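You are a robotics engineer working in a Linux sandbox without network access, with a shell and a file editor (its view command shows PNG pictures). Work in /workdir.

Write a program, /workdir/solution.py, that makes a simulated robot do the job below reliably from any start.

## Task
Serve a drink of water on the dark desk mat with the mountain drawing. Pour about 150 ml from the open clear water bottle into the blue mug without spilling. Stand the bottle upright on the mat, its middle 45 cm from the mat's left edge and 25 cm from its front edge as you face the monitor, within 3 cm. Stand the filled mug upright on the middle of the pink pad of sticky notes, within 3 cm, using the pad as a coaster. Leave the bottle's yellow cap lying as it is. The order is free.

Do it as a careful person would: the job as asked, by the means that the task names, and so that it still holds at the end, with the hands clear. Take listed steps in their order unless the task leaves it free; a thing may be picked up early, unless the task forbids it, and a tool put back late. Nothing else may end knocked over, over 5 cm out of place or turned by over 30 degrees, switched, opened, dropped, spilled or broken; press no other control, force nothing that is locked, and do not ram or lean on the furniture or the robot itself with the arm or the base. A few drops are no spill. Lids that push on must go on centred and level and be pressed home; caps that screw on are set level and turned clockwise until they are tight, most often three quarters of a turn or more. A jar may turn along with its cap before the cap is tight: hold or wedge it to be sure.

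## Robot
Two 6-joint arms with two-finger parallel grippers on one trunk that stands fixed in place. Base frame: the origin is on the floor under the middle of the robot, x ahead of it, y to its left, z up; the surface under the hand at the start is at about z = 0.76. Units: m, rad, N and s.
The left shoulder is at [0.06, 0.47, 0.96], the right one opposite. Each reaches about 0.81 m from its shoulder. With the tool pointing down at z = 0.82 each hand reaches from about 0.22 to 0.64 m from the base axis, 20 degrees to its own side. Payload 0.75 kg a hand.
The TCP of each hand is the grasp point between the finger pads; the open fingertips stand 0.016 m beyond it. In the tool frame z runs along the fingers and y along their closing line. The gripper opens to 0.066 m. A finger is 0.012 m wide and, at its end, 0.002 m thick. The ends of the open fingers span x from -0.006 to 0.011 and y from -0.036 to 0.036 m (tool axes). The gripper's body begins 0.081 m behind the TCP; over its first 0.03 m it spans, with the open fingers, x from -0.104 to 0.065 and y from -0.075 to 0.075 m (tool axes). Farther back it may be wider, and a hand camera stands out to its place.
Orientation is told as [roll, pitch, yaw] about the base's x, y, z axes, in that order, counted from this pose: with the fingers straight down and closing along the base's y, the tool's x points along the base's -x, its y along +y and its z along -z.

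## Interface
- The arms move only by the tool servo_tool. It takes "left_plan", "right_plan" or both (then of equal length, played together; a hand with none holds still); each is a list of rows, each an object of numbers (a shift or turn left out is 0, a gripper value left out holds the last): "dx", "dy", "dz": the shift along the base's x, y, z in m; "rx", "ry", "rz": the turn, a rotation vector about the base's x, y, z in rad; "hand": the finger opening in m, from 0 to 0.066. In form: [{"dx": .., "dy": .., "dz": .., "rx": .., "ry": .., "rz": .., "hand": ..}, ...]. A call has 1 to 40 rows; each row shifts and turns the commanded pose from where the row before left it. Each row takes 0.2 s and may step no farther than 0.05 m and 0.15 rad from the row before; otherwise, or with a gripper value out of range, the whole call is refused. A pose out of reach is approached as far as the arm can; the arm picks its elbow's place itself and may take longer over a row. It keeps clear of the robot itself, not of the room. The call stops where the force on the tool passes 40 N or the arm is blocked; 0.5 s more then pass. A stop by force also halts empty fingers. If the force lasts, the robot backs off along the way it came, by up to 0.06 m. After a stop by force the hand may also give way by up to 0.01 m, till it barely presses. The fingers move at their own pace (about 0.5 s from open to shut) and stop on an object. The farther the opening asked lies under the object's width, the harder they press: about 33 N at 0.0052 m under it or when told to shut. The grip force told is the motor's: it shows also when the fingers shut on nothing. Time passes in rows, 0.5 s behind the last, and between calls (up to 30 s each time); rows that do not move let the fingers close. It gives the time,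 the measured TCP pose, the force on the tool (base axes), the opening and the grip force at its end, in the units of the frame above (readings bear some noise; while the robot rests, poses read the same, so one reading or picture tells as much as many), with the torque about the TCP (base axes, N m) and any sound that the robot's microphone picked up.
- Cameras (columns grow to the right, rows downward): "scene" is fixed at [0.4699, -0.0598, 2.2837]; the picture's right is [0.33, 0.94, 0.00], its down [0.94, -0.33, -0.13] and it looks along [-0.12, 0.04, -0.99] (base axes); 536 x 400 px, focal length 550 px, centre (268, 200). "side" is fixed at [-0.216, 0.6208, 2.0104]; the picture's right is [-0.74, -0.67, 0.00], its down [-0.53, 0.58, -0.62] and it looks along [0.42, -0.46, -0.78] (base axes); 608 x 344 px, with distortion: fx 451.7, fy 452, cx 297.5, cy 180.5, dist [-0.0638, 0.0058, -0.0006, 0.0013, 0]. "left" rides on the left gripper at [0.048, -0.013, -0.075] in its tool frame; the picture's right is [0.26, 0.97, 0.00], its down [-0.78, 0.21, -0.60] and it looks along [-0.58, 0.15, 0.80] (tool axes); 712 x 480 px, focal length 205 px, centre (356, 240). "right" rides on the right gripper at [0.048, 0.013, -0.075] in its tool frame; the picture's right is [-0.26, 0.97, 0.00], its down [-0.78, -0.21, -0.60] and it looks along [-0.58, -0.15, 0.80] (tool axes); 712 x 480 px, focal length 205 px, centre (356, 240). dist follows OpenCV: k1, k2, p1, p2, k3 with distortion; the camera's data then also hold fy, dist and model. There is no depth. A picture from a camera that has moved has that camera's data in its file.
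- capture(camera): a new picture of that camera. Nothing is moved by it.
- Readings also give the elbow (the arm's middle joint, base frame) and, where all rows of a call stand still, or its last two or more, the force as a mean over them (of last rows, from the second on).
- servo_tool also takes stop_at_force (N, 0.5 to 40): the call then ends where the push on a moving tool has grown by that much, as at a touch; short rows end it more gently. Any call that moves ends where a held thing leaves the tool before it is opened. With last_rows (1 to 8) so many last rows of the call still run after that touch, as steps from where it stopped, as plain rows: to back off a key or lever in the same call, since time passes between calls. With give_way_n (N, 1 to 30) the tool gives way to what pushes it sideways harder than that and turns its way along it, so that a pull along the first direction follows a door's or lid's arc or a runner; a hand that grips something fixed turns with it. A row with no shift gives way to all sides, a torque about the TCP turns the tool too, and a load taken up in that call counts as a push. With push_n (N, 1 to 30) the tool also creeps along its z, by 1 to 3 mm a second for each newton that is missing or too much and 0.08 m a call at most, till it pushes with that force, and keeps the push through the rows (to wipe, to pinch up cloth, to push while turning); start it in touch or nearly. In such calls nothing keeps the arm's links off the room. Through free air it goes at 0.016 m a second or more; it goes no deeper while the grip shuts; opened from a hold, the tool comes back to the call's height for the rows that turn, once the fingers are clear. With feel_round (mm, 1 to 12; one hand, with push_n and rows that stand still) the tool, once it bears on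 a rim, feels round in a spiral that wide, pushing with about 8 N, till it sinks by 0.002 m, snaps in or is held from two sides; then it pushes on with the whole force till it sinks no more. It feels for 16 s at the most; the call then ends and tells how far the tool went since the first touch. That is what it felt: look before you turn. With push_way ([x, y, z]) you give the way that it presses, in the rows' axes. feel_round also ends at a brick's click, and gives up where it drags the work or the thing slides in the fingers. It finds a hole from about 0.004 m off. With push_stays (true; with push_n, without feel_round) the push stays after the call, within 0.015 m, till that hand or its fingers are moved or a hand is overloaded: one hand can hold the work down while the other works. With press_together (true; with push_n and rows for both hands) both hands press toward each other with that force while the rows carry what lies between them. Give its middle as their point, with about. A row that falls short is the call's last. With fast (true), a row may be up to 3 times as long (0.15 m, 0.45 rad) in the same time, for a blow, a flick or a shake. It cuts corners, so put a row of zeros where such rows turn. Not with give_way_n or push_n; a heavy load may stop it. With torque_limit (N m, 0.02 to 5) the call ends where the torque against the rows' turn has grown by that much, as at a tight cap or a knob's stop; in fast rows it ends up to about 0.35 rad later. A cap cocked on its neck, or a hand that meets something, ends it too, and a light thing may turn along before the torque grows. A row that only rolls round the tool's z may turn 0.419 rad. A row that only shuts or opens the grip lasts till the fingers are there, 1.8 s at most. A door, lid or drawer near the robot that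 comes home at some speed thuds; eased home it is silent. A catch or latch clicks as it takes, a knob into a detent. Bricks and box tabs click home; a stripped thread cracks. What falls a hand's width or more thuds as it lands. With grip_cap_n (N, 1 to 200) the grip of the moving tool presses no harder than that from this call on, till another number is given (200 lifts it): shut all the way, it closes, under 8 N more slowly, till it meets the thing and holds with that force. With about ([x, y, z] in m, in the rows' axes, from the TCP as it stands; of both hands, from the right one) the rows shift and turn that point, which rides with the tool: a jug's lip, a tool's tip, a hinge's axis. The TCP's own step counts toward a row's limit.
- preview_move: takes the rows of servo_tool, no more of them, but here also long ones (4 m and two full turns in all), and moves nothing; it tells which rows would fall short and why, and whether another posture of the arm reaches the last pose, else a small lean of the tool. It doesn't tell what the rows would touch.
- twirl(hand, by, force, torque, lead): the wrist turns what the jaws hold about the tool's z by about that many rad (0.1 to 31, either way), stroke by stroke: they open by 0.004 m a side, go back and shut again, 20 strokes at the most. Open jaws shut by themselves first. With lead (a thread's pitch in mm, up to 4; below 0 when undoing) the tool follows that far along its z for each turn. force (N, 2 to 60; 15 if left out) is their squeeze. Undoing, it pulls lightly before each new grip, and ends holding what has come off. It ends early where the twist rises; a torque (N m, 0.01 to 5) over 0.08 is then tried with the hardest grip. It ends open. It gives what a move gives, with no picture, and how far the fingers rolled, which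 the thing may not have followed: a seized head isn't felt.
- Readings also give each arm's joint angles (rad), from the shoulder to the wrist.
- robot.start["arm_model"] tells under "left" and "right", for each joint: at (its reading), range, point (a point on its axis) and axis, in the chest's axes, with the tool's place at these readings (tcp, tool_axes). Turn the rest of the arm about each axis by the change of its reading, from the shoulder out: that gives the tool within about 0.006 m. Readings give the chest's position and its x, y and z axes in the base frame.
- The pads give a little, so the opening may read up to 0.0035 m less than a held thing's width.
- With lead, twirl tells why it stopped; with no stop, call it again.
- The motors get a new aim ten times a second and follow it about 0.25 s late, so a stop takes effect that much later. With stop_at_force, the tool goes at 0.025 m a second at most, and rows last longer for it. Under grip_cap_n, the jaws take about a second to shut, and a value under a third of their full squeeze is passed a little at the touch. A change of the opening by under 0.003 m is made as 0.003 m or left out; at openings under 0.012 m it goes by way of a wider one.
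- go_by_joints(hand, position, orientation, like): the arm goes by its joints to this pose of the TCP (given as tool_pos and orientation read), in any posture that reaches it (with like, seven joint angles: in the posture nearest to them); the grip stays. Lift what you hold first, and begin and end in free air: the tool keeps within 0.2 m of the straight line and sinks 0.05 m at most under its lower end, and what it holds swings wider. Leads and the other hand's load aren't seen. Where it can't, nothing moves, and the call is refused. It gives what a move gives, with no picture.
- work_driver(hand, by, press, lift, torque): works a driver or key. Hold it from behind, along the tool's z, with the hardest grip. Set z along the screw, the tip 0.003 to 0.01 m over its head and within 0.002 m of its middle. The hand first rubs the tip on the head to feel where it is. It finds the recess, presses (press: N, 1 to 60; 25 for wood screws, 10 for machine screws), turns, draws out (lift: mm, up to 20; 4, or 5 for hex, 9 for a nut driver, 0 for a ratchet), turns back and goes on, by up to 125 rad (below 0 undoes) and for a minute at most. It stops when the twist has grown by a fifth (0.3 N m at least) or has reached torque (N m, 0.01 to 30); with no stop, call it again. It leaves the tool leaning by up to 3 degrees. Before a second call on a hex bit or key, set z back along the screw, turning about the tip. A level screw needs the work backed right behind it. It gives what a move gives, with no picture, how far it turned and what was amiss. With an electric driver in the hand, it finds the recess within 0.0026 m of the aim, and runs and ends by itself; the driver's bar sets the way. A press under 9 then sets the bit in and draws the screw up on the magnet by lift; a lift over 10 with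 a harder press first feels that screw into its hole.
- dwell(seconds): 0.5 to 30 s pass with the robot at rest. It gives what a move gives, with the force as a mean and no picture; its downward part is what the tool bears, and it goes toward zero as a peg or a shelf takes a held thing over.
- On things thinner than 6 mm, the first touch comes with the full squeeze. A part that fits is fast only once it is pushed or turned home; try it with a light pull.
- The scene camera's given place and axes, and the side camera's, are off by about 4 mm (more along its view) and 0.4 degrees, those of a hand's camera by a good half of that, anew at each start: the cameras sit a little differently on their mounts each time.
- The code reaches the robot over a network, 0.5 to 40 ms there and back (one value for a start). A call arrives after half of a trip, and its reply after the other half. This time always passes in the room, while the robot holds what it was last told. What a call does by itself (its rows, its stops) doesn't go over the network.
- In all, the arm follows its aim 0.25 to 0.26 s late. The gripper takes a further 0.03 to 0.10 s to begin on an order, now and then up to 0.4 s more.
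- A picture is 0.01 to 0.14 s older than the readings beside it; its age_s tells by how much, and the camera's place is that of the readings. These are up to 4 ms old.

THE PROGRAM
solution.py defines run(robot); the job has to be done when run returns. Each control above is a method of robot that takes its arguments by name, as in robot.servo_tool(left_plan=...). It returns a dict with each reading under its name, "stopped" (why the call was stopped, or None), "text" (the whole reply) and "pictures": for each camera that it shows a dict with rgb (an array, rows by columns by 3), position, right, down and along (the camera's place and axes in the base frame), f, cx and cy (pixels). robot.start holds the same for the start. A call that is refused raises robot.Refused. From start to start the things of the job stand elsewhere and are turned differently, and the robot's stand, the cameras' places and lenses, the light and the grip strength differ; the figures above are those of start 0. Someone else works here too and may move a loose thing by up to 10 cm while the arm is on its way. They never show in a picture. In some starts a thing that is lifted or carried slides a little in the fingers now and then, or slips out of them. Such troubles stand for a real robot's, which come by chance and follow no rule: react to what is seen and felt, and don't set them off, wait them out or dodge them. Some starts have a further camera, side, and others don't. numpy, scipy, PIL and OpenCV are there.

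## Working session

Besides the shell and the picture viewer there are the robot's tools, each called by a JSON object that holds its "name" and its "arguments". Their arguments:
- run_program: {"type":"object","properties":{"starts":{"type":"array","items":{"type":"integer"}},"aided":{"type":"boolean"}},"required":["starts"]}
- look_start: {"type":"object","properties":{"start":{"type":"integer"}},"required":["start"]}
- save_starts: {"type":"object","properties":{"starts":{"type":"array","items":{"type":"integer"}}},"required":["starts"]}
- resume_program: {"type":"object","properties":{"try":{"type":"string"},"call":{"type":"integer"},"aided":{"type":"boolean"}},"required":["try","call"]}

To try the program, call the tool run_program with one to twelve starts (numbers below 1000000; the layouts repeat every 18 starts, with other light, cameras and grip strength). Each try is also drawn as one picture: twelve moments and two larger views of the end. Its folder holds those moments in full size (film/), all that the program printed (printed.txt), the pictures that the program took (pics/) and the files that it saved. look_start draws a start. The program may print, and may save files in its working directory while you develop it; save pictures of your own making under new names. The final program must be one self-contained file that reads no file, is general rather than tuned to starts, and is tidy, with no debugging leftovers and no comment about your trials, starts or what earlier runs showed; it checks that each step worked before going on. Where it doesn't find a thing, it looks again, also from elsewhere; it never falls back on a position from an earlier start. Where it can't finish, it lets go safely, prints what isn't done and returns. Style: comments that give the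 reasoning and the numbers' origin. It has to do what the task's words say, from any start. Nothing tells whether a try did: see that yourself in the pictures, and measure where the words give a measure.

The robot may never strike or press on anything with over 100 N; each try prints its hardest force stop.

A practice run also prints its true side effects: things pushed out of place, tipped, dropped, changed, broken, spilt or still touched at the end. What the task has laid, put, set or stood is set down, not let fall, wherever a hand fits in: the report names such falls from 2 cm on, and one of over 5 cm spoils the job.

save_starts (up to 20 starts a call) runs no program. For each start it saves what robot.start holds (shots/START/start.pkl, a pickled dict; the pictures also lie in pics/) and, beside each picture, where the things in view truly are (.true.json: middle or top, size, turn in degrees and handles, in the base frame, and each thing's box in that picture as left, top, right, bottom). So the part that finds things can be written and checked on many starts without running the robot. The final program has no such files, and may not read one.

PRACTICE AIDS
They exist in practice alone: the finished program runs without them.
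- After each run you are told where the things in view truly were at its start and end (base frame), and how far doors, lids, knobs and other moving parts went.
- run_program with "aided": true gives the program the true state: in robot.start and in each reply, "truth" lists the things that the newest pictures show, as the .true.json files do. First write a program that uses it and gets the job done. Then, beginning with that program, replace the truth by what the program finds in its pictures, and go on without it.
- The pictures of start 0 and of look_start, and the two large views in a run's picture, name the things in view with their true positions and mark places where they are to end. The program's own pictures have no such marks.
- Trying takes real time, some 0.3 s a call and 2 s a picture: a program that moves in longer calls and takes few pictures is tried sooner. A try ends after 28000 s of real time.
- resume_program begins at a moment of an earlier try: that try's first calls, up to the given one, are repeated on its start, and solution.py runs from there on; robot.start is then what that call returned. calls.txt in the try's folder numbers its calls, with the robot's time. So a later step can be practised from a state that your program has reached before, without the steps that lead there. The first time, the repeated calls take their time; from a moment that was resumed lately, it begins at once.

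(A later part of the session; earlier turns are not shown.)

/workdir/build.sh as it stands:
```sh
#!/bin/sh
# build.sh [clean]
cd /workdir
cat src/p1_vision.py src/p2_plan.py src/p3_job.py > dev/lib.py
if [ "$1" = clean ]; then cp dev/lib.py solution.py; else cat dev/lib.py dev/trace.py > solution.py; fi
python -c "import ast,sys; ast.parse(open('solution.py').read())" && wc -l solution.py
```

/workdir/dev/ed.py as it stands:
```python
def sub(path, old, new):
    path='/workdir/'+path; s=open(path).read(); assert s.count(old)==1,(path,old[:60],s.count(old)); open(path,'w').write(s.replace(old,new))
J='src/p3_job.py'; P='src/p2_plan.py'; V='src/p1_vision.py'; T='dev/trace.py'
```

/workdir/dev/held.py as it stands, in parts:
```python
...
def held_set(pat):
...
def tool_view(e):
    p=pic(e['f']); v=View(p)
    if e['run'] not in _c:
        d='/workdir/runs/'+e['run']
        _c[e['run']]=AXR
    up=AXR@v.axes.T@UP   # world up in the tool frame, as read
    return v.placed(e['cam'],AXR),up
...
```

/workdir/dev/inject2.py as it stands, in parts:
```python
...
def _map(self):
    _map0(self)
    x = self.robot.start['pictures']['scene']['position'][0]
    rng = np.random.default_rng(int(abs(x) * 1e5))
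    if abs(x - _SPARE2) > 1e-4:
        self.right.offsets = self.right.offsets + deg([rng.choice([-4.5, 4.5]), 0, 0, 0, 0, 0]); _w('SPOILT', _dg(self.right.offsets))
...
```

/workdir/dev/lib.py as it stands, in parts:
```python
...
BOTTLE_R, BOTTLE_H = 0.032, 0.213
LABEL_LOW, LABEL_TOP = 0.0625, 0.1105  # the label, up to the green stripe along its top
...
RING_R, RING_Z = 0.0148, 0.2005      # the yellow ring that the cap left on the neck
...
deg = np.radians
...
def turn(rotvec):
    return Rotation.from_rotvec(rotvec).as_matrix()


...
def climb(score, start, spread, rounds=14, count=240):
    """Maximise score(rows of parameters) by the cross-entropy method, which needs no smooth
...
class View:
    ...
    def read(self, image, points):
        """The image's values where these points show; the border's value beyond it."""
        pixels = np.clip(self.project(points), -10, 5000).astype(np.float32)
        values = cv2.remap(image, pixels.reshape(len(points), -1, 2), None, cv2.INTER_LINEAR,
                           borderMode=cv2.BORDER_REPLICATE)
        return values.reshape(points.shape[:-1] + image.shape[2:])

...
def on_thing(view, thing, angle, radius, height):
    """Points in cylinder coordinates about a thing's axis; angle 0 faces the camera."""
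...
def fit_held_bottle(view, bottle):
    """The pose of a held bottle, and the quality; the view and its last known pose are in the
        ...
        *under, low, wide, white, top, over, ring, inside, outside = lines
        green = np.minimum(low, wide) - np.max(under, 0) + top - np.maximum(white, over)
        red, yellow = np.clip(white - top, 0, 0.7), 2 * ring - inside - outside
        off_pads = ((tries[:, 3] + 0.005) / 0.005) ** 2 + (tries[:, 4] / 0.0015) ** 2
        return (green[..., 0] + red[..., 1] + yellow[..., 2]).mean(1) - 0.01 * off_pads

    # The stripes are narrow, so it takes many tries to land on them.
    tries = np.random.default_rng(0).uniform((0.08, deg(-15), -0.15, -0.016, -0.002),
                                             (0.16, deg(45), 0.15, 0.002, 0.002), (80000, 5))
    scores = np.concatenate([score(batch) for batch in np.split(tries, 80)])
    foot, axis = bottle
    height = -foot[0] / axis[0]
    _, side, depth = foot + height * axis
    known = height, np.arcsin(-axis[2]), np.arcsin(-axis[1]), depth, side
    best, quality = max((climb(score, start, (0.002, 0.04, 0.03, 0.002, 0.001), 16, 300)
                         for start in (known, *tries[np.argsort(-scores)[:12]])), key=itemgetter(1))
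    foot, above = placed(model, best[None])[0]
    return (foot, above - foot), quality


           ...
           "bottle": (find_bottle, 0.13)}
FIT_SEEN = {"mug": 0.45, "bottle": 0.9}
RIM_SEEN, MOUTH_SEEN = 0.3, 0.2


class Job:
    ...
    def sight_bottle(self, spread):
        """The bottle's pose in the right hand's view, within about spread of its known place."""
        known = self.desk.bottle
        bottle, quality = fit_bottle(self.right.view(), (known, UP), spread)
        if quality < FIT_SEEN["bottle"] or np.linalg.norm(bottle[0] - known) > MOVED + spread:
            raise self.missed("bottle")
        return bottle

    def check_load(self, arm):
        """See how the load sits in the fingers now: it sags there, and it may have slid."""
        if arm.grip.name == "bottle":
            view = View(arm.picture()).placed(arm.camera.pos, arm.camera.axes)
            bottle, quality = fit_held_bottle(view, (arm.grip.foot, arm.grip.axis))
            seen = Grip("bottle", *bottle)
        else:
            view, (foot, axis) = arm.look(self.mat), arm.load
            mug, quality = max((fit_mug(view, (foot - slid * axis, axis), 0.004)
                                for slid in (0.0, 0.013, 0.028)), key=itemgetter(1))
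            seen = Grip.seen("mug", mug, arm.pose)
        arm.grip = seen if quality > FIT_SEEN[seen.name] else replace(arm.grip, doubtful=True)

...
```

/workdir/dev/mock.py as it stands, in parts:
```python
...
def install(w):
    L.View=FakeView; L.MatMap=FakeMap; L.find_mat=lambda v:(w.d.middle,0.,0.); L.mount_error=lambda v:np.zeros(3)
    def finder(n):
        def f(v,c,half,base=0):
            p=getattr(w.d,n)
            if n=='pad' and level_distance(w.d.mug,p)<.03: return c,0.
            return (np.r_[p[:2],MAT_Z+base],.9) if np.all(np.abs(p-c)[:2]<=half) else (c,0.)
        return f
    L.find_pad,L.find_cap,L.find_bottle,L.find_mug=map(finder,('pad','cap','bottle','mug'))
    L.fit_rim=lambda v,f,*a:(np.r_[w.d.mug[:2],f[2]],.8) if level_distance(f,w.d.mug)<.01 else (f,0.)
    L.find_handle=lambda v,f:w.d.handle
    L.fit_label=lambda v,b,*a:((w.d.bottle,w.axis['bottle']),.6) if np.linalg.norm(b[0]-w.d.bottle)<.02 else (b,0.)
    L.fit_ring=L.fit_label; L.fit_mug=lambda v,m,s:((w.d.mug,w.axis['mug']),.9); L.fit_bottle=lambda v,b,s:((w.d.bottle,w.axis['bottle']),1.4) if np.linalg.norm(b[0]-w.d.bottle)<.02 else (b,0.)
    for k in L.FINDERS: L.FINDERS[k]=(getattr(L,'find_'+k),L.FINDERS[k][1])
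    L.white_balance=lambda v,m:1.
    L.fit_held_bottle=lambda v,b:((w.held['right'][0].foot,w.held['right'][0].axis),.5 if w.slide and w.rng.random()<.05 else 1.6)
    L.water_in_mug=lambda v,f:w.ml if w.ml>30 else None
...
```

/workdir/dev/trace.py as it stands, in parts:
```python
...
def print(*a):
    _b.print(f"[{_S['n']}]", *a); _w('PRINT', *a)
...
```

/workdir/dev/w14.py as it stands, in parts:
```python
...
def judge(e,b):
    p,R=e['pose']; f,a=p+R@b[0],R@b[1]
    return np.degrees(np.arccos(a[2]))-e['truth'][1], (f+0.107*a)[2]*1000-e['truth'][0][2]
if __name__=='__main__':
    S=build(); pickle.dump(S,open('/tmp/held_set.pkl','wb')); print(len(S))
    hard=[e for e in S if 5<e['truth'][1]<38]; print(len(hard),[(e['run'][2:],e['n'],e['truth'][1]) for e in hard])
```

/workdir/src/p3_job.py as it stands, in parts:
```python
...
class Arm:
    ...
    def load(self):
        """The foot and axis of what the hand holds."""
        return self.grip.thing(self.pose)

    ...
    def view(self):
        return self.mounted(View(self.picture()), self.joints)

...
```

```bash
cd /workdir/dev; cat > w15.py <<'E'
from w14 import *
import multiprocessing as mp, lib
cv2.setNumThreads(1)
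def new_fit(view, bottle, WF=1.0, ZERO=True, steps=(0.001,0.003), N=80000):
    model = np.array([[0, 0, 0], [-1.0, 0, 0]])
    heights = np.array([0.054, 0.057, 0.060, 0.063, 0.0652, 0.109, 0.111, 0.113])[:, None]
    radii = RING_R + np.array([0, -0.005, 0.004])[:, None]
    marks = np.vstack([on_thing(view, model, np.linspace(-1, 1, 20), BOTTLE_R, heights),
                       on_thing(view, model, deg(np.arange(0, 360, 18)), radii, RING_Z)])
    cues = cv2.merge([view.green, view.red, view.yellow])
    if ZERO: cues[[0, -1]] = cues[:, [0, -1]] = 0
    up = np.tile(np.linspace(LABEL_LOW + 0.002, LABEL_TOP - 0.002, 10), 2)
    way = np.repeat([-1, 1], 10)
    def frame(tries):
        height, swing, lean, depth, side = tries.T[:, :, None]
        axes = turn(lean * [0, 0, 1]) @ turn(swing * [0, -1, 0])
        return depth * [0, 0, 1] + side * [0, 1, 0] + height * axes[..., 0], axes
    def score(tries):
        foot, axes = frame(tries)
        _, y, z = np.einsum("ni,nij->jn", view.pos - foot, axes)[..., None]
        angle = np.arctan2(z, y) + way * np.arccos(np.minimum(BOTTLE_R / np.hypot(y, z), 0.9))
        flanks = [np.stack(np.broadcast_arrays(-up, r * np.cos(angle), r * np.sin(angle)), -1)
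                  for r in BOTTLE_R + np.array([-steps[0], steps[0], -steps[1], steps[1]])]
        points = np.concatenate([np.broadcast_to(marks, (len(tries),) + marks.shape), *flanks], 1)
        lines = np.split(view.read(cues, foot[:, None] + points @ axes.transpose(0, 2, 1)), 15, 1)
        *under, low, wide, white, top, over, ring, inside, outside, i1, o1, i2, o2 = lines
        green = np.minimum(low, wide) - np.max(under, 0) + top - np.maximum(white, over)
        red, yellow = np.clip(white - top, 0, 0.7), 2 * ring - inside - outside
        edge = sum(np.maximum(i[..., 0], np.clip(i - o, 0, 1)[..., 1]*(o[...,1]>0)) - o[..., 0] for i, o in ((i1, o1), (i2, o2))) / 2
        edge = sum(np.maximum((i - o)[..., 0], np.clip(i - o, 0, 1)[..., 1] - o[...,0])*(o[...,1]>0) for i, o in ((i1, o1), (i2, o2))) / 2
        off_pads = ((tries[:, 3] + 0.005) / 0.005) ** 2 + (tries[:, 4] / 0.0015) ** 2
        return (green[..., 0] + red[..., 1] + yellow[..., 2] + WF * edge).mean(1) - 0.01 * off_pads
    tries = np.random.default_rng(0).uniform((0.08, deg(-15), -0.15, -0.016, -0.002),
                                             (0.16, deg(55), 0.15, 0.002, 0.002), (N, 5))
    scores = np.concatenate([score(batch) for batch in np.split(tries, N//1000)])
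    foot, axis = bottle
    height = -foot[0] / axis[0]
    _, side, depth = foot + height * axis
    known = height, np.arcsin(-axis[2]), np.arcsin(-axis[1]), depth, side
    best, quality = max((climb(score, start, (0.002, 0.04, 0.03, 0.002, 0.001), 16, 300)
                         for start in (known, *tries[np.argsort(-scores)[:12]])), key=itemgetter(1))
    foot, axes = frame(best[None])
    new_fit.best=best
    return (foot[0], -axes[0, :, 0]), quality
VAR=dict(old=lambda v,b:lib.fit_held_bottle(v,b), f1=new_fit, f2=lambda v,b:new_fit(v,b,2.0), f0=lambda v,b:new_fit(v,b,0.0))
def job(a):
    e,k=a; v,_=tool_view(e); t=time.process_time(); b,q=VAR[k](v,e['known']); return (*judge(e,b),q,time.process_time()-t,b)
def subset(S):
    seen=set(); out=[]
    for i,e in enumerate(S):
        key=(e['run'],e['truth'][1]//3 if 5<e['truth'][1]<38 else 'pour' if e['truth'][1]>=38 else 'up')
        if key not in seen or (e['run'][-4:] in('1059','1060','1062') and e['n']<100): out.append(e)
        seen.add(key)
    return out
if __name__=='__main__':
    S=subset(pickle.load(open('/tmp/held_set.pkl','rb'))); ks=sys.argv[1:]
    with mp.Pool(2) as P: R={k:P.map(job,[(e,k) for e in S]) for k in ks}
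    for i,e in enumerate(S):
        if any(abs(R[k][i][0])>2.5 or abs(R[k][i][1])>5 for k in ks): print(e['run'][2],e['run'][-4:],e['n'],e['truth'][1],' | '.join('%5.1f %5.1f q%.2f'%R[k][i][:3] for k in ks))
    for k in ks: A=np.array([r[:4] for r in R[k]]); print(k,len(S),'rms',np.sqrt((A[:,:2]**2).mean(0)),'q %.2f..%.2f'%(A[:,2].min(),A[:,2].max()),'t',A[:,3].mean())
    pickle.dump((S,R),open('/tmp/held_res.pkl','wb'))
E
OMP_NUM_THREADS=1 OPENBLAS_NUM_THREADS=1 timeout 570 python w15.py old f1 f2
```

```text
0 1052 92 23  -8.2  -6.8 q1.94 |  -2.9  -4.7 q2.64 |  -2.9  -4.6 q3.43
0 1052 98 10  -6.0 -13.9 q2.01 |  -2.7 -10.0 q2.68 |  -2.9  -9.8 q3.51
0 1055 81 32  -7.1  -7.0 q1.66 |  -7.1  -7.0 q2.15 |   1.1  -1.7 q3.25
0 1055 83 33  -7.9  -7.0 q1.66 |  -7.2  -6.9 q2.15 |   0.4  -1.7 q3.22
0 1055 86 10  -7.3 -12.6 q1.59 |  -6.0 -12.7 q2.21 |  -1.3  -6.0 q3.29
1 1052 96 45  -0.4  -7.4 q1.64 |  -0.2  -7.3 q2.21 |  -0.1  -7.3 q2.79
1 1059 77 25  -4.4  -2.0 q1.86 |  -8.8  -4.5 q2.44 |  -2.1  -1.7 q3.13
1 1059 79 2   3.0   5.6 q1.83 |   3.4   6.3 q2.49 |   1.3   1.3 q3.72
1 1059 86 13 -11.4  -8.0 q1.87 |  -7.6  -3.8 q2.27 |  -4.1  -1.7 q3.06
1 1059 90 15 -10.2  -6.0 q1.85 |  -5.2  -1.6 q2.32 |  -5.2  -1.4 q3.15
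1 1060 42 23  -8.1  -6.2 q1.94 |  -9.2  -7.1 q2.23 |  -4.0  -5.4 q3.04
1 1060 44 23  -8.0  -6.3 q1.95 |  -9.3  -7.1 q2.23 |  -3.7  -5.3 q3.06
1 1060 46 7  14.4  14.9 q1.89 |   1.3  -1.8 q2.78 |   0.8  -2.0 q3.54
1 1060 48 11  -6.2  -7.1 q1.20 |  -1.2  -0.8 q2.38 |  -1.2  -0.8 q3.20
1 1062 74 1   3.2   2.7 q2.04 |   0.5   0.0 q2.72 |   0.4   0.1 q3.46
old 59 rms [4.  4.5] q 1.20..2.75 t 1.9356372764237286
f1 59 rms [3.  3.5] q 1.80..3.60 t 2.5140831464237294
f2 59 rms [1.5 2.5] q 2.40..4.45 t 2.4004411439661015
```

```bash
cd /workdir/dev; sed -i 's|f0=lambda v,b:new_fit(v,b,0.0))|f3=lambda v,b:new_fit(v,b,3.0), g3=lambda v,b:new_fit(v,b,3.0,True,(0.0007,0.002)), h3=lambda v,b:new_fit(v,b,3.0,True,(0.001,0.001)), n3=lambda v,b:new_fit(v,b,3.0,False), s3=lambda v,b:new_fit(v,b,3.0,True,(0.001,0.003),40000))|' w15.py; OMP_NUM_THREADS=1 OPENBLAS_NUM_THREADS=1 timeout 570 python w15.py f3 g3 h3 n3 s3
```

```text
0 1052 92 23  -2.4  -4.5 q4.23 |  -3.2  -4.9 q3.99 |  -2.9  -4.7 q4.05 |  -2.9  -4.7 q4.08 |  -2.4  -4.5 q4.23
0 1052 98 10  -2.5 -10.1 q4.37 |  -2.5 -10.0 q4.29 |  -2.6  -9.7 q4.38 |  -2.7  -9.6 q4.21 |  -2.5 -10.1 q4.38
0 1053 80 45   0.1  -2.6 q3.07 |   3.3  -0.5 q2.99 |  -0.7  -3.0 q3.16 |   0.1  -2.6 q3.07 |   0.1  -2.6 q3.07
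0 1055 81 32  -6.3  -6.9 q3.20 | -14.2  17.3 q2.77 | -14.2  17.5 q2.97 |  -6.4  -6.8 q3.34 |  -5.5   6.2 q2.83
0 1055 83 33   0.4  -1.7 q3.93 |  -5.9  -6.9 q3.04 |  -8.8  -7.0 q3.07 |   0.4  -1.7 q3.91 |  -7.0  -6.9 q3.21
0 1055 86 10  -5.1 -12.9 q3.72 |  -6.2 -13.0 q3.47 |  -5.5 -13.1 q3.60 |  -5.1 -12.9 q3.71 |  -5.1 -12.9 q3.72
1 1052 96 45  -0.1  -7.4 q3.37 |   0.0  -7.4 q3.33 |  -0.4  -7.7 q3.43 |  -0.1  -7.4 q3.37 |  -0.1  -7.3 q3.37
1 1059 77 25  -2.0  -1.7 q3.94 |  -1.6  -1.4 q3.84 |  -3.5  -2.3 q3.94 |  -2.1  -1.5 q3.85 |  -2.0  -1.7 q3.94
1 1059 82 19  -0.6  -0.3 q4.02 |  -1.1  -0.7 q3.70 |  -1.7  -0.9 q3.93 |  -5.2  -3.7 q3.61 |  -0.6  -0.3 q4.03
1 1059 86 13  -4.0  -1.5 q3.85 |  -6.0  -2.8 q3.55 |  -3.5  -1.7 q3.79 |  -4.3  -1.8 q3.77 |  -4.0  -1.5 q3.85
1 1059 90 15  -4.4  -1.3 q3.98 |  -4.8  -1.3 q3.69 |  -4.4  -1.4 q3.92 |  -4.3  -1.3 q3.92 |  -4.4  -1.3 q3.98
1 1060 42 23  -3.6  -5.3 q3.88 |  -2.8  -4.8 q3.67 |  -5.6  -5.7 q3.33 |  -4.8  -5.7 q3.67 |  -3.6  -5.3 q3.88
1 1060 44 23  -3.7  -5.3 q3.90 |  -2.3  -4.4 q3.76 |  -2.7  -4.7 q3.97 |  -4.8  -5.5 q3.70 |  -3.7  -5.3 q3.90
1 1062 141 44   1.5  -0.9 q3.06 |   1.0  -1.4 q3.03 |   5.4   0.4 q3.05 |   1.5  -0.9 q3.06 |   1.5  -0.9 q3.06
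f3 59 rms [1.7 3.1] q 2.94..5.30 t 2.30942558359322
g3 59 rms [2.6 3.9] q 2.77..5.33 t 2.4076485369322014
h3 59 rms [2.8 3.9] q 2.87..5.32 t 2.406113957610171
n3 59 rms [2.  3.1] q 2.94..5.30 t 2.3397511301355927
s3 59 rms [1.9 3.2] q 2.83..5.30 t 1.7514405320169497
```

```bash
cd /workdir; python - <<'E'
import sys; sys.path.insert(0,'dev')
from ed import *
sub(V,'''    cues = cv2.merge([view.green, view.red, view.yellow])

    def placed(points, tries):
        height, swing, lean, depth, side = tries.T[:, :, None]
        turned = (turn(lean * [0, 0, 1]) @ turn(swing * [0, -1, 0])).transpose(0, 2, 1)
        shift = depth * [0, 0, 1] + side * [0, 1, 0]
        return (points - height[:, None] * model[1]) @ turned + shift[:, None]

    def score(tries):
        lines = np.split(view.read(cues, placed(marks, tries)), 11, 1)
        *under, low, wide, white, top, over, ring, inside, outside = lines
        green = np.minimum(low, wide) - np.max(under, 0) + top - np.maximum(white, over)
        red, yellow = np.clip(white - top, 0, 0.7), 2 * ring - inside - outside
        off_pads = ((tries[:, 3] + 0.005) / 0.005) ** 2 + (tries[:, 4] / 0.0015) ** 2
        return (green[..., 0] + red[..., 1] + yellow[..., 2]).mean(1) - 0.01 * off_pads
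''','''    cues = cv2.merge([view.green, view.red, view.yellow])
    cues[[0, -1]] = cues[:, [0, -1]] = 0  # so that nothing shows beyond the picture

    def placed(tries):
        height, swing, lean, depth, side = tries.T[:, :, None]
        axes = turn(lean * [0, 0, 1]) @ turn(swing * [0, -1, 0])
        return depth * [0, 0, 1] + side * [0, 1, 0] + height * axes[..., 0], axes

    def read(points, foot, axes):
        return view.read(cues, foot[:, None] + points @ axes.transpose(0, 2, 1))

    def flanks(foot, axes):
        """How well green or white ends where the label turns out of sight, seen 1 and 3 mm to
        both sides. This tells the swing when the ring and the lower stripe are out of view."""
        _, y, z = np.einsum("ni,nij->jn", view.pos - foot, axes)[..., None]
        flank = np.arccos(np.minimum(BOTTLE_R / np.hypot(y, z), 0.9))
        angle = np.arctan2(z, y) + flank * np.tile(np.repeat([-1, 1], 10), 4)
        radius = BOTTLE_R + np.repeat([-0.001, -0.003, 0.001, 0.003], 20)
        up = np.tile(np.linspace(LABEL_LOW + 0.002, LABEL_TOP - 0.002, 10), 8)
        points = np.broadcast_arrays(-up, radius * np.cos(angle), radius * np.sin(angle))
        inside, outside = np.split(read(np.stack(points, -1), foot, axes), 2, 1)
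        label = np.maximum(inside[..., 0], np.clip(inside - outside, 0, 1)[..., 1])
        return np.mean((label - outside[..., 0]) * (outside[..., 1] > 0), 1)

    def score(tries):
        pose = placed(tries)
        lines = np.split(read(marks, *pose), 11, 1)
        *under, low, wide, white, top, over, ring, inside, outside = lines
        green = np.minimum(low, wide) - np.max(under, 0) + top - np.maximum(white, over)
        red, yellow = np.clip(white - top, 0, 0.7), 2 * ring - inside - outside
        marked = (green[..., 0] + red[..., 1] + yellow[..., 2]).mean(1)
        off_pads = ((tries[:, 3] + 0.005) / 0.005) ** 2 + (tries[:, 4] / 0.0015) ** 2
        return marked + 2 * flanks(*pose) - 0.01 * off_pads
''')
sub(V,"(0.16, deg(45), 0.15, 0.002, 0.002)","(0.16, deg(55), 0.15, 0.002, 0.002)")
sub(V,'''    foot, above = placed(model, best[None])[0]
    return (foot, above - foot), quality
''','''    (foot,), (axes,) = placed(best[None])
    return (foot, axes @ model[1]), quality
''')
sub(J,'''FIT_SEEN = {"mug": 0.45, "bottle": 0.9}
RIM_SEEN, MOUTH_SEEN = 0.3, 0.2
''','''HELD_SEEN = {"mug": 0.45, "bottle": 1.6}
RIM_SEEN, BOTTLE_SEEN, MOUTH_SEEN = 0.3, 0.8, 0.2
''')
sub(J,'quality < FIT_SEEN["bottle"]','quality < BOTTLE_SEEN')
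sub(J,'quality > FIT_SEEN[seen.name]','quality > HELD_SEEN[seen.name]')
E
./build.sh; awk 'length>100' dev/lib.py; sed -i "s/\.5 if w.slide and w.rng.random()<.05 else 1.6)/.5 if w.slide and w.rng.random()<.05 else 2.6)/" dev/mock.py; cd dev; cat > w16.py <<'E'
from w15 import *
if __name__=='__main__':
    S=pickle.load(open('/tmp/held_set.pkl','rb'))
    with mp.Pool(2) as P: R=P.map(job,[(e,'old') for e in S])
    for e,r in zip(S,R):
        if abs(r[0])>2.5 or abs(r[1])>6: print(e['run'][2],e['run'][-4:],e['n'],e['truth'][1],'%5.1f %5.1f q%.2f'%r[:3])
    A=np.array([r[:4] for r in R]); print(len(S),'rms',np.sqrt((A[:,:2]**2).mean(0)),'q %.2f..%.2f'%(A[:,2].min(),A[:,2].max()),'t',A[:,3].mean())
E
OMP_NUM_THREADS=1 OPENBLAS_NUM_THREADS=1 timeout 570 python w16.py; grep -h "fit_bottle" ../runs/02*/out.txt | sed 's/.* q //' | cut -d' ' -f1 | sort -n | head -30 | tr '\n' ' '
```

```text
1966 solution.py
0 1052 92 23  -2.9  -4.6 q3.43
0 1052 94 23  -2.8  -4.6 q3.43
0 1052 98 10  -2.9  -9.8 q3.51
0 1052 101 11  -3.5 -12.2 q3.65
0 1055 86 10  -1.3  -6.0 q3.29
0 1055 90 9  -5.3 -16.2 q2.86
0 1055 92 9  -5.3 -16.2 q2.86
0 1055 95 9  -5.2 -15.6 q2.85
0 1055 98 9  -5.2 -15.5 q2.84
0 1055 101 9  -5.3 -16.3 q2.84
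0 1055 104 9  -5.3 -16.2 q2.84
0 1055 106 9  -5.4 -15.7 q2.85
0 1055 109 9  -5.2 -16.0 q2.81
0 1055 112 9  -4.0 -15.4 q2.82
0 1055 115 9  -4.5 -15.1 q2.75
0 1055 118 9  -5.2 -16.3 q2.72
0 1055 121 9  -5.9 -15.7 q2.71
0 1055 124 9  -6.4 -15.4 q2.71
0 1055 127 10  -6.7 -15.8 q2.70
0 1055 130 10  -6.1 -16.6 q2.71
0 1055 133 10  -6.1 -15.6 q2.71
0 1055 136 10  -6.1 -16.3 q2.71
0 1055 139 10  -4.2 -15.7 q2.85
0 1055 142 10  -3.5 -16.1 q2.90
1 1052 90 0   0.7  -6.7 q3.78
1 1052 93 1   0.2  -9.0 q3.34
1 1052 96 45  -0.1  -7.3 q2.79
1 1052 165 45   0.2  -6.7 q2.76
1 1052 167 1  -0.6  -8.2 q3.26
1 1052 174 2  -0.2  -7.8 q3.51
1 1052 177 1   0.3  -6.3 q3.32
1 1059 86 13  -4.0  -1.6 q3.06
1 1059 90 15  -5.2  -1.4 q3.15
1 1060 42 23  -4.0  -5.4 q3.04
1 1060 44 23  -3.7  -5.3 q3.06
237 rms [1.8 5.1] q 2.29..4.57 t 2.326510039991562
0.78 1.04 1.05 1.06 1.06 1.06 1.07 1.07 1.07 1.07 1.07 1.07 1.08 1.08 1.08 1.08 1.11 1.14 1.26 1.29 1.29 1.30 1.33 1.34 1.35 1.36 1.36 1.37 1.37 1.38 
```

```bash
cd /workdir; grep -E "fit_bottle.* q (0\.|1\.0)" runs/02*/out.txt runs/01[1-4]*/out.txt | cut -c1-170 | grep -v 1058; grep -E "fit_bottle" runs/021_start1058/out.txt | cut -c1-150
```

```text
runs/020_start1055/out.txt:[172  205.0]   fit_bottle foot [ 439.  -132.8  751.9] dlabel [ -5.8  -0.4 -18.3] lean [17.3 14.5] q 0.78 (1.4s)
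runs/020_start1057/out.txt:[ 48   59.0]   fit_bottle foot [ 298.2 -269.   769.4] dlabel [-0.5  6.5  6.3] lean [ 1.5 -2. ] q 1.04 (1.3s)
runs/011_start1012/out.txt:[ 34   53.0]   fit_bottle foot [ 323.1 -188.6  752.2] dlabel [-3.9 -9.4 -5.4] lean [-2.6 -2.8] q 0.78 (2.0s)
runs/011_start1012/out.txt:[ 39   62.4]   fit_bottle foot [386.4 -91.7 766.9] dlabel [1.7 2.4 7.1] lean [-4.5 -4.6] q 0.79 (1.9s)
runs/011_start1012/out.txt:[ 42   71.0]   fit_bottle foot [442.  -12.4 764.8] dlabel [1.3 1.6 7.5] lean [-6.  -3.1] q 0.80 (1.9s)
runs/011_start1012/out.txt:[ 46   80.6]   fit_bottle foot [492.4  72.8 767. ] dlabel [1.9 1.  7. ] lean [-5.7 -3.6] q 0.78 (1.9s)
runs/011_start1012/out.txt:[ 49   91.0]   fit_bottle foot [536.9  20.9 795.9] dlabel [4.3 2.3 1.5] lean [-27.8  29.6] q 0.75 (2.2s)
runs/011_start1012/out.txt:[122  133.7]   fit_bottle foot [478.7  69.8 754.3] dlabel [ 3.1 -0.1 -5.5] lean [ 3.  -0.5] q 0.60 (1.8s)
runs/011_start1012/out.txt:[127  142.2]   fit_bottle foot [468.  -43.8 775.9] dlabel [ 1.5 -0.  -0.1] lean [-5.9 -6.5] q 0.67 (1.9s)
runs/011_start1020/out.txt:[ 32   50.5]   fit_bottle foot [ 311.1 -156.4  758.9] dlabel [ 5.  -6.3 -3.2] lean [-4.6 -4.1] q 0.77 (2.1s)
runs/011_start1020/out.txt:[ 37   59.8]   fit_bottle foot [348.4 -75.9 773.3] dlabel [-2.8 -3.1  0.2] lean [ 1.1 -0.1] q 0.83 (2.1s)
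runs/011_start1020/out.txt:[ 37   59.8]   fit_bottle foot [367.2 -55.  760.5] dlabel [4.8 5.1 1. ] lean [-6.1 -8.3] q 0.80 (2.0s)
runs/011_start1020/out.txt:[ 40   68.8]   fit_bottle foot [417.9  21.1 756.6] dlabel [ 1.   2.4 -0.4] lean [-7.4 -6.1] q 0.79 (2.1s)
runs/011_start1020/out.txt:[ 47   88.8]   fit_bottle foot [511.8  55.2 790.4] dlabel [ 3.5 -0.9 -2.8] lean [-31.2  23.7] q 0.81 (2.2s)
runs/011_start1020/out.txt:[126  133.4]   fit_bottle foot [461.2  99.6 758.3] dlabel [ 2.7  1.8 -2.9] lean [-3.   0.4] q 0.75 (1.8s)
runs/011_start1020/out.txt:[131  141.5]   fit_bottle foot [451.3  14.7 765.6] dlabel [ -8.2 -10.   -3.7] lean [-2.3 -0.6] q 0.82 (1.8s)
runs/011_start1020/out.txt:[134  149.3]   fit_bottle foot [459.4 -45.9 764. ] dlabel [ 2.9 -0.5 -6.5] lean [-0.1 -5.3] q 0.69 (1.9s)
runs/011_start1021/out.txt:[ 67   96.6]   fit_bottle foot [ 308.2 -252.5  763.7] dlabel [0.7 3.2 1.5] lean [-2.3 -8.6] q 1.00 (1.8s)
runs/011_start1021/out.txt:[ 73  106.1]   fit_bottle foot [ 338.2 -234.2  791.7] dlabel [-7.  -5.   5.9] lean [3.2 2.6] q 0.96 (1.9s)
runs/011_start1021/out.txt:[ 73  106.1]   fit_bottle foot [ 356.  -210.7  773.1] dlabel [0.7 3.2 1.7] lean [-3.3 -7.1] q 1.02 (2.0s)
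runs/011_start1021/out.txt:[ 76  114.3]   fit_bottle foot [ 412.8 -163.5  774.7] dlabel [4.8 7.8 2.4] lean [-2.4 -4.5] q 0.98 (1.8s)
runs/011_start1021/out.txt:[ 79  124.4]   fit_bottle foot [ 469.2 -202.1  804.9] dlabel [2.8 4.4 0.7] lean [-36.4  17. ] q 0.97 (2.1s)
runs/011_start1021/out.txt:[152  168.2]   fit_bottle foot [ 405.2 -167.4  772.2] dlabel [2.7 4.6 0.5] lean [-1.1 -2.8] q 1.00 (1.9s)
runs/011_start1021/out.txt:[157  176.3]   fit_bottle foot [ 479.  -148.   763.1] dlabel [1.2 0.6 0.5] lean [-8.1 -3.9] q 0.97 (2.0s)
runs/011_start1022/out.txt:[ 70   95.3]   fit_bottle foot [ 527.1 -194.   751.8] dlabel [ 9.6  1.  -1.2] lean [ 0.4 -0.7] q 0.88 (1.9s)
runs/011_start1022/out.txt:[ 76  106.0]   fit_bottle foot [488.3 -80.7 776. ] dlabel [ 2.   2.2 -2.8] lean [-2.2 -4.3] q 0.95 (1.8s)
runs/011_start1022/out.txt:[ 79  116.4]   fit_bottle foot [ 554.4 -111.3  811.3] dlabel [2.9 3.6 1.7] lean [-40.   14.6] q 0.89 (1.9s)
runs/011_start1022/out.txt:[144  156.4]   fit_bottle foot [490.1 -83.  789.2] dlabel [1.6 1.7 1.8] lean [-2.9 -1.9] q 1.02 (1.9s)
runs/011_start1022/out.txt:[144  156.4]   fit_bottle foot [490.3 -83.2 769.3] dlabel [ 2.5  2.1 -3.1] lean [-2.6 -1.7] q 0.89 (1.9s)
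runs/011_start1022/out.txt:[149  164.2]   fit_bottle foot [ 528.4 -105.5  764.2] dlabel [ 5.1  2.9 -0.9] lean [-4.7  0.2] q 0.92 (2.1s)
runs/011_start1023/out.txt:[ 80  108.5]   fit_bottle foot [ 462.9 -342.9  761. ] dlabel [ 6.3 -3.2  1. ] lean [-7.5  4.4] q 0.92 (2.2s)
runs/011_start1023/out.txt:[ 85  118.1]   fit_bottle foot [ 467.1 -235.4  762.7] dlabel [5.3 0.7 1.4] lean [-9.4  0.7] q 0.90 (2.1s)
runs/011_start1023/out.txt:[ 88  126.7]   fit_bottle foot [ 462.7 -134.   778.1] dlabel [3.9 1.7 3.6] lean [-3.4 -2.1] q 1.00 (1.7s)
runs/011_start1023/out.txt:[ 88  126.7]   fit_bottle foot [ 460.8 -137.2  757.3] dlabel [ 3.3  1.5 -2.1] lean [-2.7 -0.1] q 0.92 (1.6s)
runs/011_start1023/out.txt:[ 91  134.0]   fit_bottle foot [456.  -38.8 780. ] dlabel [-2.1 -0.3  4.1] lean [ 0.6 -1.7] q 0.97 (1.8s)
runs/011_start1023/out.txt:[ 91  134.0]   fit_bottle foot [475.1 -24.8 764.7] dlabel [5.6 4.3 2.4] lean [-6.8 -7.6] q 0.91 (1.8s)
runs/011_start1023/out.txt:[ 94  144.1]   fit_bottle foot [527.5 -67.5 790.7] dlabel [-0.1 -7.2 -4.1] lean [-38.6  10.2] q 0.85 (2.0s)
runs/011_start1023/out.txt:[173  196.2]   fit_bottle foot [ 469.6 -121.   752.9] dlabel [ -0.8   0.3 -16.5] lean [-4.9 -2.6] q 1.05 (1.9s)
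runs/011_start1023/out.txt:[176  204.3]   fit_bottle foot [ 469.5 -206.   763.1] dlabel [ 6.1  1.7 -4.5] lean [ 0.1 -1.7] q 0.69 (1.9s)
runs/011_start1024/out.txt:[ 40   69.1]   fit_bottle foot [ 487.4 -108.6  780.3] dlabel [1.5 1.1 3.9] lean [-3.3 -0.2] q 1.02 (1.9s)
runs/011_start1024/out.txt:[ 40   69.1]   fit_bottle foot [ 502.5 -101.6  764.9] dlabel [6.2 2.5 2. ] lean [-10.   -3.9] q 1.04 (1.9s)
runs/011_start1024/out.txt:[116  122.1]   fit_bottle foot [ 486.1 -109.1  775.2] dlabel [2.5 0.5 3.3] lean [-2.   0.2] q 0.98 (1.7s)
runs/011_start1024/out.txt:[116  122.1]   fit_bottle foot [ 499.4 -107.8  758.5] dlabel [ 7.  -1.2  0.8] lean [-7.8 -1.8] q 0.94 (1.7s)
runs/011_start1024/out.txt:[122  130.7]   fit_bottle foot [ 469.6 -203.8  790.1] dlabel [2.2 0.5 3.1] lean [-3.8 -1.6] q 1.04 (1.9s)
runs/011_start1024/out.txt:[122  130.7]   fit_bottle foot [ 488.  -195.6  777.4] dlabel [8.8 3.2 3.5] lean [-11.3  -5.1] q 1.05 (1.7s)
runs/011_start1025/out.txt:[ 71   94.3]   fit_bottle foot [ 337.6 -184.   730.1] dlabel [-6.6 -6.  -7.8] lean [-6.4 -8.6] q 0.89 (2.1s)
runs/011_start1025/out.txt:[ 75  110.7]   fit_bottle foot [ 324.2 -193.4  766.6] dlabel [-8.8 -8.8 -0.6] lean [ 0.  -4.6] q 0.91 (2.2s)
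runs/011_start1025/out.txt:[114  173.3]   fit_bottle foot [ 325.  -204.2  778.7] dlabel [-5.7 -7.   4.3] lean [2.5 2.8] q 1.08 (1.8s)
runs/011_start1025/out.txt:[114  173.3]   fit_bottle foot [ 341.5 -179.7  758.6] dlabel [-0.   1.5 -1.5] lean [-4.4 -7.5] q 0.78 (1.7s)
runs/011_start1025/out.txt:[120  182.8]   fit_bottle foot [387.2 -55.8 769.8] dlabel [ 2.9 11.9 -1.9] lean [-1.7 -7.9] q 0.73 (1.8s)
runs/011_start1025/out.txt:[123  192.6]   fit_bottle foot [453.  -98.3 801.8] dlabel [ 2.3 -7.6 -4.3] lean [-39.5   8.6] q 0.80 (2.0s)
runs/011_start1025/out.txt:[200  237.0]   fit_bottle foot [375.  -80.5 762.9] dlabel [-2.5 -2.  -7.3] lean [1.3 0.9] q 0.74 (2.2s)
runs/011_start1025/out.txt:[205  245.0]   fit_bottle foot [445.3 -55.8 755.3] dlabel [-5.8 -0.5 -7.3] lean [-0.8 -0.5] q 0.77 (2.2s)
runs/011_start1030/out.txt:[ 73  102.2]   fit_bottle foot [ 305.8 -191.4  777. ] dlabel [ -5.2 -11.3  15.1] lean [2.2 3.4] q 0.86 (1.9s)
runs/011_start1030/out.txt:[ 78  111.2]   fit_bottle foot [ 365.8 -109.6  771.5] dlabel [  1.  -10.3  -3.1] lean [-2.8  2. ] q 0.87 (2.1s)
runs/011_start1030/out.txt:[ 78  111.2]   fit_bottle foot [362.5 -76.2 762.3] dlabel [-0.2  3.6  1.2] lean [ -1.4 -10.5] q 0.73 (2.0s)
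runs/011_start1030/out.txt:[ 81  119.7]   fit_bottle foot [405.6   1.2 760.8] dlabel [2.3 9.9 3.2] lean [-1.3 -5.8] q 0.66 (2.0s)
runs/011_start1030/out.txt:[ 85  128.3]   fit_bottle foot [454.5  80.8 774.4] dlabel [-1.4  3.9  1.3] lean [-3.6 -9.3] q 0.68 (1.8s)
runs/011_start1030/out.txt:[ 88  138.3]   fit_bottle foot [505.   47.8 789.5] dlabel [-7.  -9.4  6.3] lean [-39.8   3.1] q 0.71 (2.1s)
runs/011_start1030/out.txt:[167  184.0]   fit_bottle foot [444.4  80.7 761.6] dlabel [-0.6 10.3  0.9] lean [ 0.1 -5.1] q 0.66 (2.0s)
runs/011_start1030/out.txt:[172  193.1]   fit_bottle foot [462.4 -38.8 762.3] dlabel [ 1.   1.1 -2.8] lean [-6.3 -5.1] q 0.71 (1.9s)
runs/012_start1028/out.txt:[158  211.3]   fit_bottle foot [484.2 -70.1 753.5] dlabel [4.7 4.3 0.8] lean [-3.4 -0.9] q 0.97 (1.9s)
runs/012_start1028/out.txt:[164  220.8]   fit_bottle foot [492.7 -25.7 781.1] dlabel [2.5 3.8 0. ] lean [-1.  -3.7] q 1.00 (1.9s)
runs/012_start1028/out.txt:[167  231.2]   fit_bottle foot [556.3 -63.1 806.6] dlabel [2.1 3.9 0.1] lean [-37.   17.6] q 0.92 (1.9s)
runs/012_start1028/out.txt:[238  272.9]   fit_bottle foot [490.6 -25.8 773.9] dlabel [3.4 7.4 2.7] lean [-0.5 -3. ] q 0.91 (1.9s)
runs/012_start1028/out.txt:[243  280.3]   fit_bottle foot [520.1  10.7 780.9] dlabel [0.8 1.4 3. ] lean [-1.3 -3.5] q 0.71 (1.9s)
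runs/012_start1028/out.txt:[243  280.3]   fit_bottle foot [521.2  12.8 763.1] dlabel [1.8 4.4 0.3] lean [-1.5 -2.8] q 0.93 (2.0s)
runs/013_start1028/out.txt:[ 81  107.9]   fit_bottle foot [484.9 -71.5 752.5] dlabel [4.6 2.8 0.4] lean [-2.3 -0.8] q 0.91 (1.7s)
runs/013_start1028/out.txt:[ 87  117.2]   fit_bottle foot [492.9 -24.2 781. ] dlabel [2.4 3.5 0.1] lean [-1.9 -3.1] q 0.92 (2.0s)
runs/013_start1028/out.txt:[ 90  127.6]   fit_bottle foot [554.9 -60.8 808.6] dlabel [3.7 4.3 1.5] lean [-37.   17.9] q 0.86 (1.7s)
runs/013_start1028/out.txt:[167  171.4]   fit_bottle foot [486.6 -28.8 767.7] dlabel [2.4 4.  0.1] lean [-0.1 -1.2] q 0.92 (2.0s)
runs/013_start1028/out.txt:[172  179.1]   fit_bottle foot [517.7   5.9 778.3] dlabel [2.2 3.5 0.8] lean [1.3 1.3] q 0.65 (1.8s)
runs/013_start1028/out.txt:[172  179.1]   fit_bottle foot [520.   13.  763.1] dlabel [1.8 4.1 0.5] lean [-0.5 -2.8] q 0.94 (1.8s)
runs/013_start1033/out.txt:[ 64   84.5]   fit_bottle foot [ 507.8 -111.8  776.5] dlabel [-0.5 -1.6 -9.2] lean [2.1 0.5] q 0.96 (2.0s)
runs/013_start1033/out.txt:[ 68   84.5]   fit_bottle foot [ 509.3 -114.8  748. ] dlabel [-5.8 -1.4 -1.3] lean [-3.1  1.3] q 0.67 (1.8s)
runs/013_start1033/out.txt:[ 68   84.5]   fit_bottle foot [ 530.1 -103.9  728.7] dlabel [-0.8  3.5 -8. ] lean [-13.   -2.6] q 0.80 (1.6s)
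runs/013_start1033/out.txt:[ 72  100.0]   fit_bottle foot [478.2 -59.9 771.5] dlabel [0.8 1.9 2.1] lean [-6.  -7.1] q 0.69 (2.1s)
runs/013_start1033/out.txt:[113  165.1]   fit_bottle foot [465.4 -70.9 753.8] dlabel [3.7 3.6 0.7] lean [-1.1 -2.1] q 0.91 (2.0s)
runs/013_start1033/out.txt:[119  175.0]   fit_bottle foot [448.4 -67.4 778.4] dlabel [ 6.4  6.1 -5.5] lean [-4.8 -5. ] q 1.05 (1.9s)
runs/013_start1033/out.txt:[122  185.5]   fit_bottle foot [488.3 -71.5 826.3] dlabel [ 6.  11.8 17.2] lean [-42.1   6. ] q 1.04 (1.9s)
runs/013_start1033/out.txt:[122  185.5]   fit_bottle foot [484.3 -97.3 788.8] dlabel [-0.3 -5.4 -3.2] lean [-37.9   8.4] q 1.00 (1.9s)
runs/013_start1033/out.txt:[203  237.6]   fit_bottle foot [434.2  42.4 761.9] dlabel [-17.4   4.6 -14.8] lean [1.7 1.2] q 0.38 (0.9s)
runs/013_start1033/out.txt:[203  237.6]   fit_bottle foot [436.5  32.4 763.5] dlabel [-14.8  -5.1  -0.2] lean [1.7 1.2] q 0.40 (0.9s)
runs/013_start1033/out.txt:[203  237.6]   fit_bottle foot [476.9  28.9 746.1] dlabel [26.1 -8.3 -2.7] lean [1.7 1.2] q 0.37 (1.0s)
runs/013_start1033/out.txt:[223  270.2]   fit_bottle foot [482.9  85.9 780.8] dlabel [-11.4 -22.9  17.8] lean [0. 0.] q 0.60 (0.9s)
runs/013_start1033/out.txt:[231  284.6]   fit_bottle foot [483.   84.  781.7] dlabel [-11.4 -24.7  18.7] lean [0. 0.] q 0.60 (1.0s)
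runs/013_start1033/out.txt:[239  299.3]   fit_bottle foot [484.   85.7 780.8] dlabel [-10.4 -23.   17.8] lean [0. 0.] q 0.59 (1.0s)
runs/013_start1033/out.txt:[247  313.8]   fit_bottle foot [483.5  85.5 781.1] dlabel [-10.8 -23.3  18.1] lean [ 0. -0.] q 0.61 (1.1s)
runs/013_start1033/out.txt:[255  328.6]   fit_bottle foot [482.6  86.7 781.1] dlabel [-11.8 -22.   18.1] lean [-0. -0.] q 0.60 (0.9s)
runs/013_start1033/out.txt:[263  343.2]   fit_bottle foot [483.4  83.5 782.4] dlabel [-10.9 -25.2  19.4] lean [-0. -0.] q 0.60 (1.0s)
runs/013_start1033/out.txt:[290  391.2]   fit_bottle foot [484.5  91.5 781.5] dlabel [ -9.9 -17.2  18.5] lean [-0. -0.] q 0.58 (1.0s)
runs/013_start1033/out.txt:[298  405.8]   fit_bottle foot [482.3  85.7 780.7] dlabel [-12.1 -23.   17.7] lean [ 0. -0.] q 0.59 (1.0s)
runs/013_start1033/out.txt:[313  431.3]   fit_bottle foot [483.7  87.7 781. ] dlabel [-10.6 -21.   18. ] lean [0. 0.] q 0.58 (0.9s)
runs/013_start1035/out.txt:[ 70  100.5]   fit_bottle foot [ 409.2 -161.3  756.3] dlabel [ 0.2  2.  -3.5] lean [-3.5 -6.7] q 0.73 (1.9s)
runs/013_start1035/out.txt:[ 76  110.0]   fit_bottle foot [ 396.7 -220.6  797.3] dlabel [1.6 4.3 2.6] lean [-1.1 -3.4] q 0.93 (2.1s)
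runs/013_start1035/out.txt:[ 76  110.0]   fit_bottle foot [ 400.4 -207.   783.2] dlabel [-0.1  6.4  1.8] lean [ -4.5 -10.6] q 0.83 (2.1s)
runs/013_start1035/out.txt:[ 79  120.5]   fit_bottle foot [ 467.3 -253.   798.6] dlabel [ 4.3 -5.5 -4.7] lean [-40.    7.6] q 0.76 (1.8s)
runs/013_start1035/out.txt:[146  160.7]   fit_bottle foot [ 402.9 -230.8  770.1] dlabel [ 2.3 -5.3 -0.7] lean [-5.7 -4.9] q 0.78 (1.8s)
runs/013_start1035/out.txt:[151  168.3]   fit_bottle foot [ 432.4 -169.9  746.9] dlabel [  1.5   1.2 -16.3] lean [-2.9 -2.9] q 0.96 (1.9s)
runs/013_start1035/out.txt:[154  176.2]   fit_bottle foot [464.1 -97.2 763.7] dlabel [1.3 3.7 1.2] lean [-0.9 -2.9] q 0.83 (1.9s)
runs/013_start1037/out.txt:[ 70   94.2]   fit_bottle foot [477.6   3.8 792.1] dlabel [1.9 0.4 8.9] lean [4.7 5.7] q 1.00 (1.9s)
runs/013_start1037/out.txt:[ 76  104.6]   fit_bottle foot [455.8 -76.  783.3] dlabel [0.  3.3 0.7] lean [-3.  -3.1] q 0.59 (2.1s)
runs/013_start1037/out.txt:[ 79  113.2]   fit_bottle foot [ 414.1 -175.3  772. ] dlabel [-10.4  -2.5 -11.1] lean [-2.4 -5.7] q 1.01 (1.9s)
runs/013_start1037/out.txt:[ 82  123.0]   fit_bottle foot [ 481.4 -213.9  807.4] dlabel [-3.4 -0.9 -0.4] lean [-37.   16.8] q 0.83 (1.9s)
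runs/013_start1037/out.txt:[163  167.7]   fit_bottle foot [ 406.7 -184.3  781.3] dlabel [-9.8 -3.5  9.1] lean [ 1.6 -1. ] q 0.92 (1.9s)
runs/013_start1037/out.txt:[167  167.7]   fit_bottle foot [ 411.5 -176.4  770.8] dlabel [-9.7  0.1  1.2] lean [-1.1 -3.8] q 0.82 (2.0s)
runs/013_start1037/out.txt:[170  183.6]   fit_bottle foot [ 453.1 -245.2  754.7] dlabel [  0.9  -0.1 -11.8] lean [-8.2  1.2] q 1.09 (2.0s)
runs/013_start1037/out.txt:[208  248.7]   fit_bottle foot [473.8 -67.6 762.3] dlabel [7.2 8.2 2. ] lean [-1.8 -5.1] q 0.72 (1.9s)
runs/013_start1037/out.txt:[211  257.3]   fit_bottle foot [479.   53.6 759.8] dlabel [ 1.2  2.2 -0.9] lean [-4.5 -8.8] q 0.68 (2.0s)
runs/014_start1045/out.txt:[ 11   17.3]   fit_bottle foot [462.9 -98.  776.7] dlabel [-0.7 -3.9 13.7] lean [1.1 0.3] q 1.09 (2.0s)
[ 49   55.7]   fit_bottle foot [ 511.5 -237.8  769.2] dlabel [ 23.2 -26.5   6.1] lean [0.3 2.7] q 1.11 (1.2s)
[ 63   76.9]   fit_bottle foot [ 508.7 -238.1  769.1] dlabel [ 23.  -23.8   5.9] lean [1.9 3.3] q 1.08 (1.1s)
[ 77   97.8]   fit_bottle foot [ 509.4 -238.5  768.5] dlabel [ 23.7 -26.4   5.3] lean [1.9 3.2] q 1.07 (1.4s)
[ 91  119.6]   fit_bottle foot [ 509.3 -239.1  769. ] dlabel [ 23.5 -25.3   5.8] lean [1.9 3. ] q 1.06 (1.3s)
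[105  141.7]   fit_bottle foot [ 507.9 -239.2  768.5] dlabel [ 23.  -24.7   5.2] lean [2.4 3.4] q 1.07 (1.4s)
[119  163.7]   fit_bottle foot [ 508.8 -239.3  768.3] dlabel [ 23.8 -25.    5. ] lean [2.4 3.2] q 1.06 (1.3s)
[133  185.5]   fit_bottle foot [ 508.1 -239.2  768.2] dlabel [ 22.5 -24.8   5. ] lean [2.  3.3] q 1.08 (1.2s)
[147  206.9]   fit_bottle foot [ 508.  -238.9  769. ] dlabel [ 22.5 -24.5   5.8] lean [2.  3.3] q 1.07 (1.1s)
[161  228.1]   fit_bottle foot [ 509.3 -239.1  768. ] dlabel [ 23.1 -24.8   4.8] lean [1.6 3.3] q 1.06 (1.0s)
[175  249.1]   fit_bottle foot [ 508.9 -239.   768.2] dlabel [ 23.2 -26.7   5. ] lean [1.9 3.3] q 1.07 (1.1s)
[189  270.0]   fit_bottle foot [ 508.5 -240.2  768.8] dlabel [ 23.8 -25.7   5.5] lean [2.6 3.4] q 1.05 (1.1s)
[203  290.9]   fit_bottle foot [ 508.8 -238.3  768.3] dlabel [ 23.2 -24.4   5.1] lean [2.  3.1] q 1.08 (1.1s)
[217  311.6]   fit_bottle foot [ 509.  -238.9  767.7] dlabel [ 23.8 -24.6   4.5] lean [2.3 3.3] q 1.07 (1.1s)
[231  332.6]   fit_bottle foot [ 508.2 -238.8  768.6] dlabel [ 22.5 -24.5   5.4] lean [2.  3.3] q 1.08 (1.2s)
[245  354.0]   fit_bottle foot [ 508.5 -239.3  768. ] dlabel [ 23.2 -24.9   4.8] lean [2.2 3.4] q 1.07 (1.2s)
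```

```bash
cd /workdir; python - <<'E'
import sys; sys.path.insert(0,'dev')
from ed import *
sub(J,'''RIM_SEEN, BOTTLE_SEEN, MOUTH_SEEN = 0.3, 0.8, 0.2
''','''RIM_SEEN, MOUTH_SEEN = 0.3, 0.2
BOTTLE_SEEN = 0.85  # a standing bottle scores over 1, a fit that misses it under 0.8
''')
E
./build.sh; python - <<'E'
import json
s=open('/workdir/dev/inject2.py').read().replace("if abs(x - _SPARE2) > 1e-4:","if min(abs(x - s) for s in _SPARE2) > 1e-4:")
open('/workdir/dev/inject2.py','w').write(s)
sp=[json.load(open(f'/workdir/runs/021_start{n}/pics/000_scene.json'))['position'][0] for n in (1058,1059,1060,1055)]
open('/workdir/solution.py','a').write(open('/workdir/dev/inject.py').read()+f'_SPARE2 = {sp}\n'+s)
E
tail -12 solution.py; cp -r src /tmp/src_v13
```

```text
1967 solution.py
_SPARE2 = [0.4432, 0.4157, 0.4615, 0.503]


# ======== test hook: spoil the right hand's first fix ========
_map0 = Job.map_desk
def _map(self):
    _map0(self)
    x = self.robot.start['pictures']['scene']['position'][0]
    rng = np.random.default_rng(int(abs(x) * 1e5))
    if min(abs(x - s) for s in _SPARE2) > 1e-4:
        self.right.offsets = self.right.offsets + deg([rng.choice([-4.5, 4.5]), 0, 0, 0, 0, 0]); _w('SPOILT', _dg(self.right.offsets))
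Job.map_desk = _map
```

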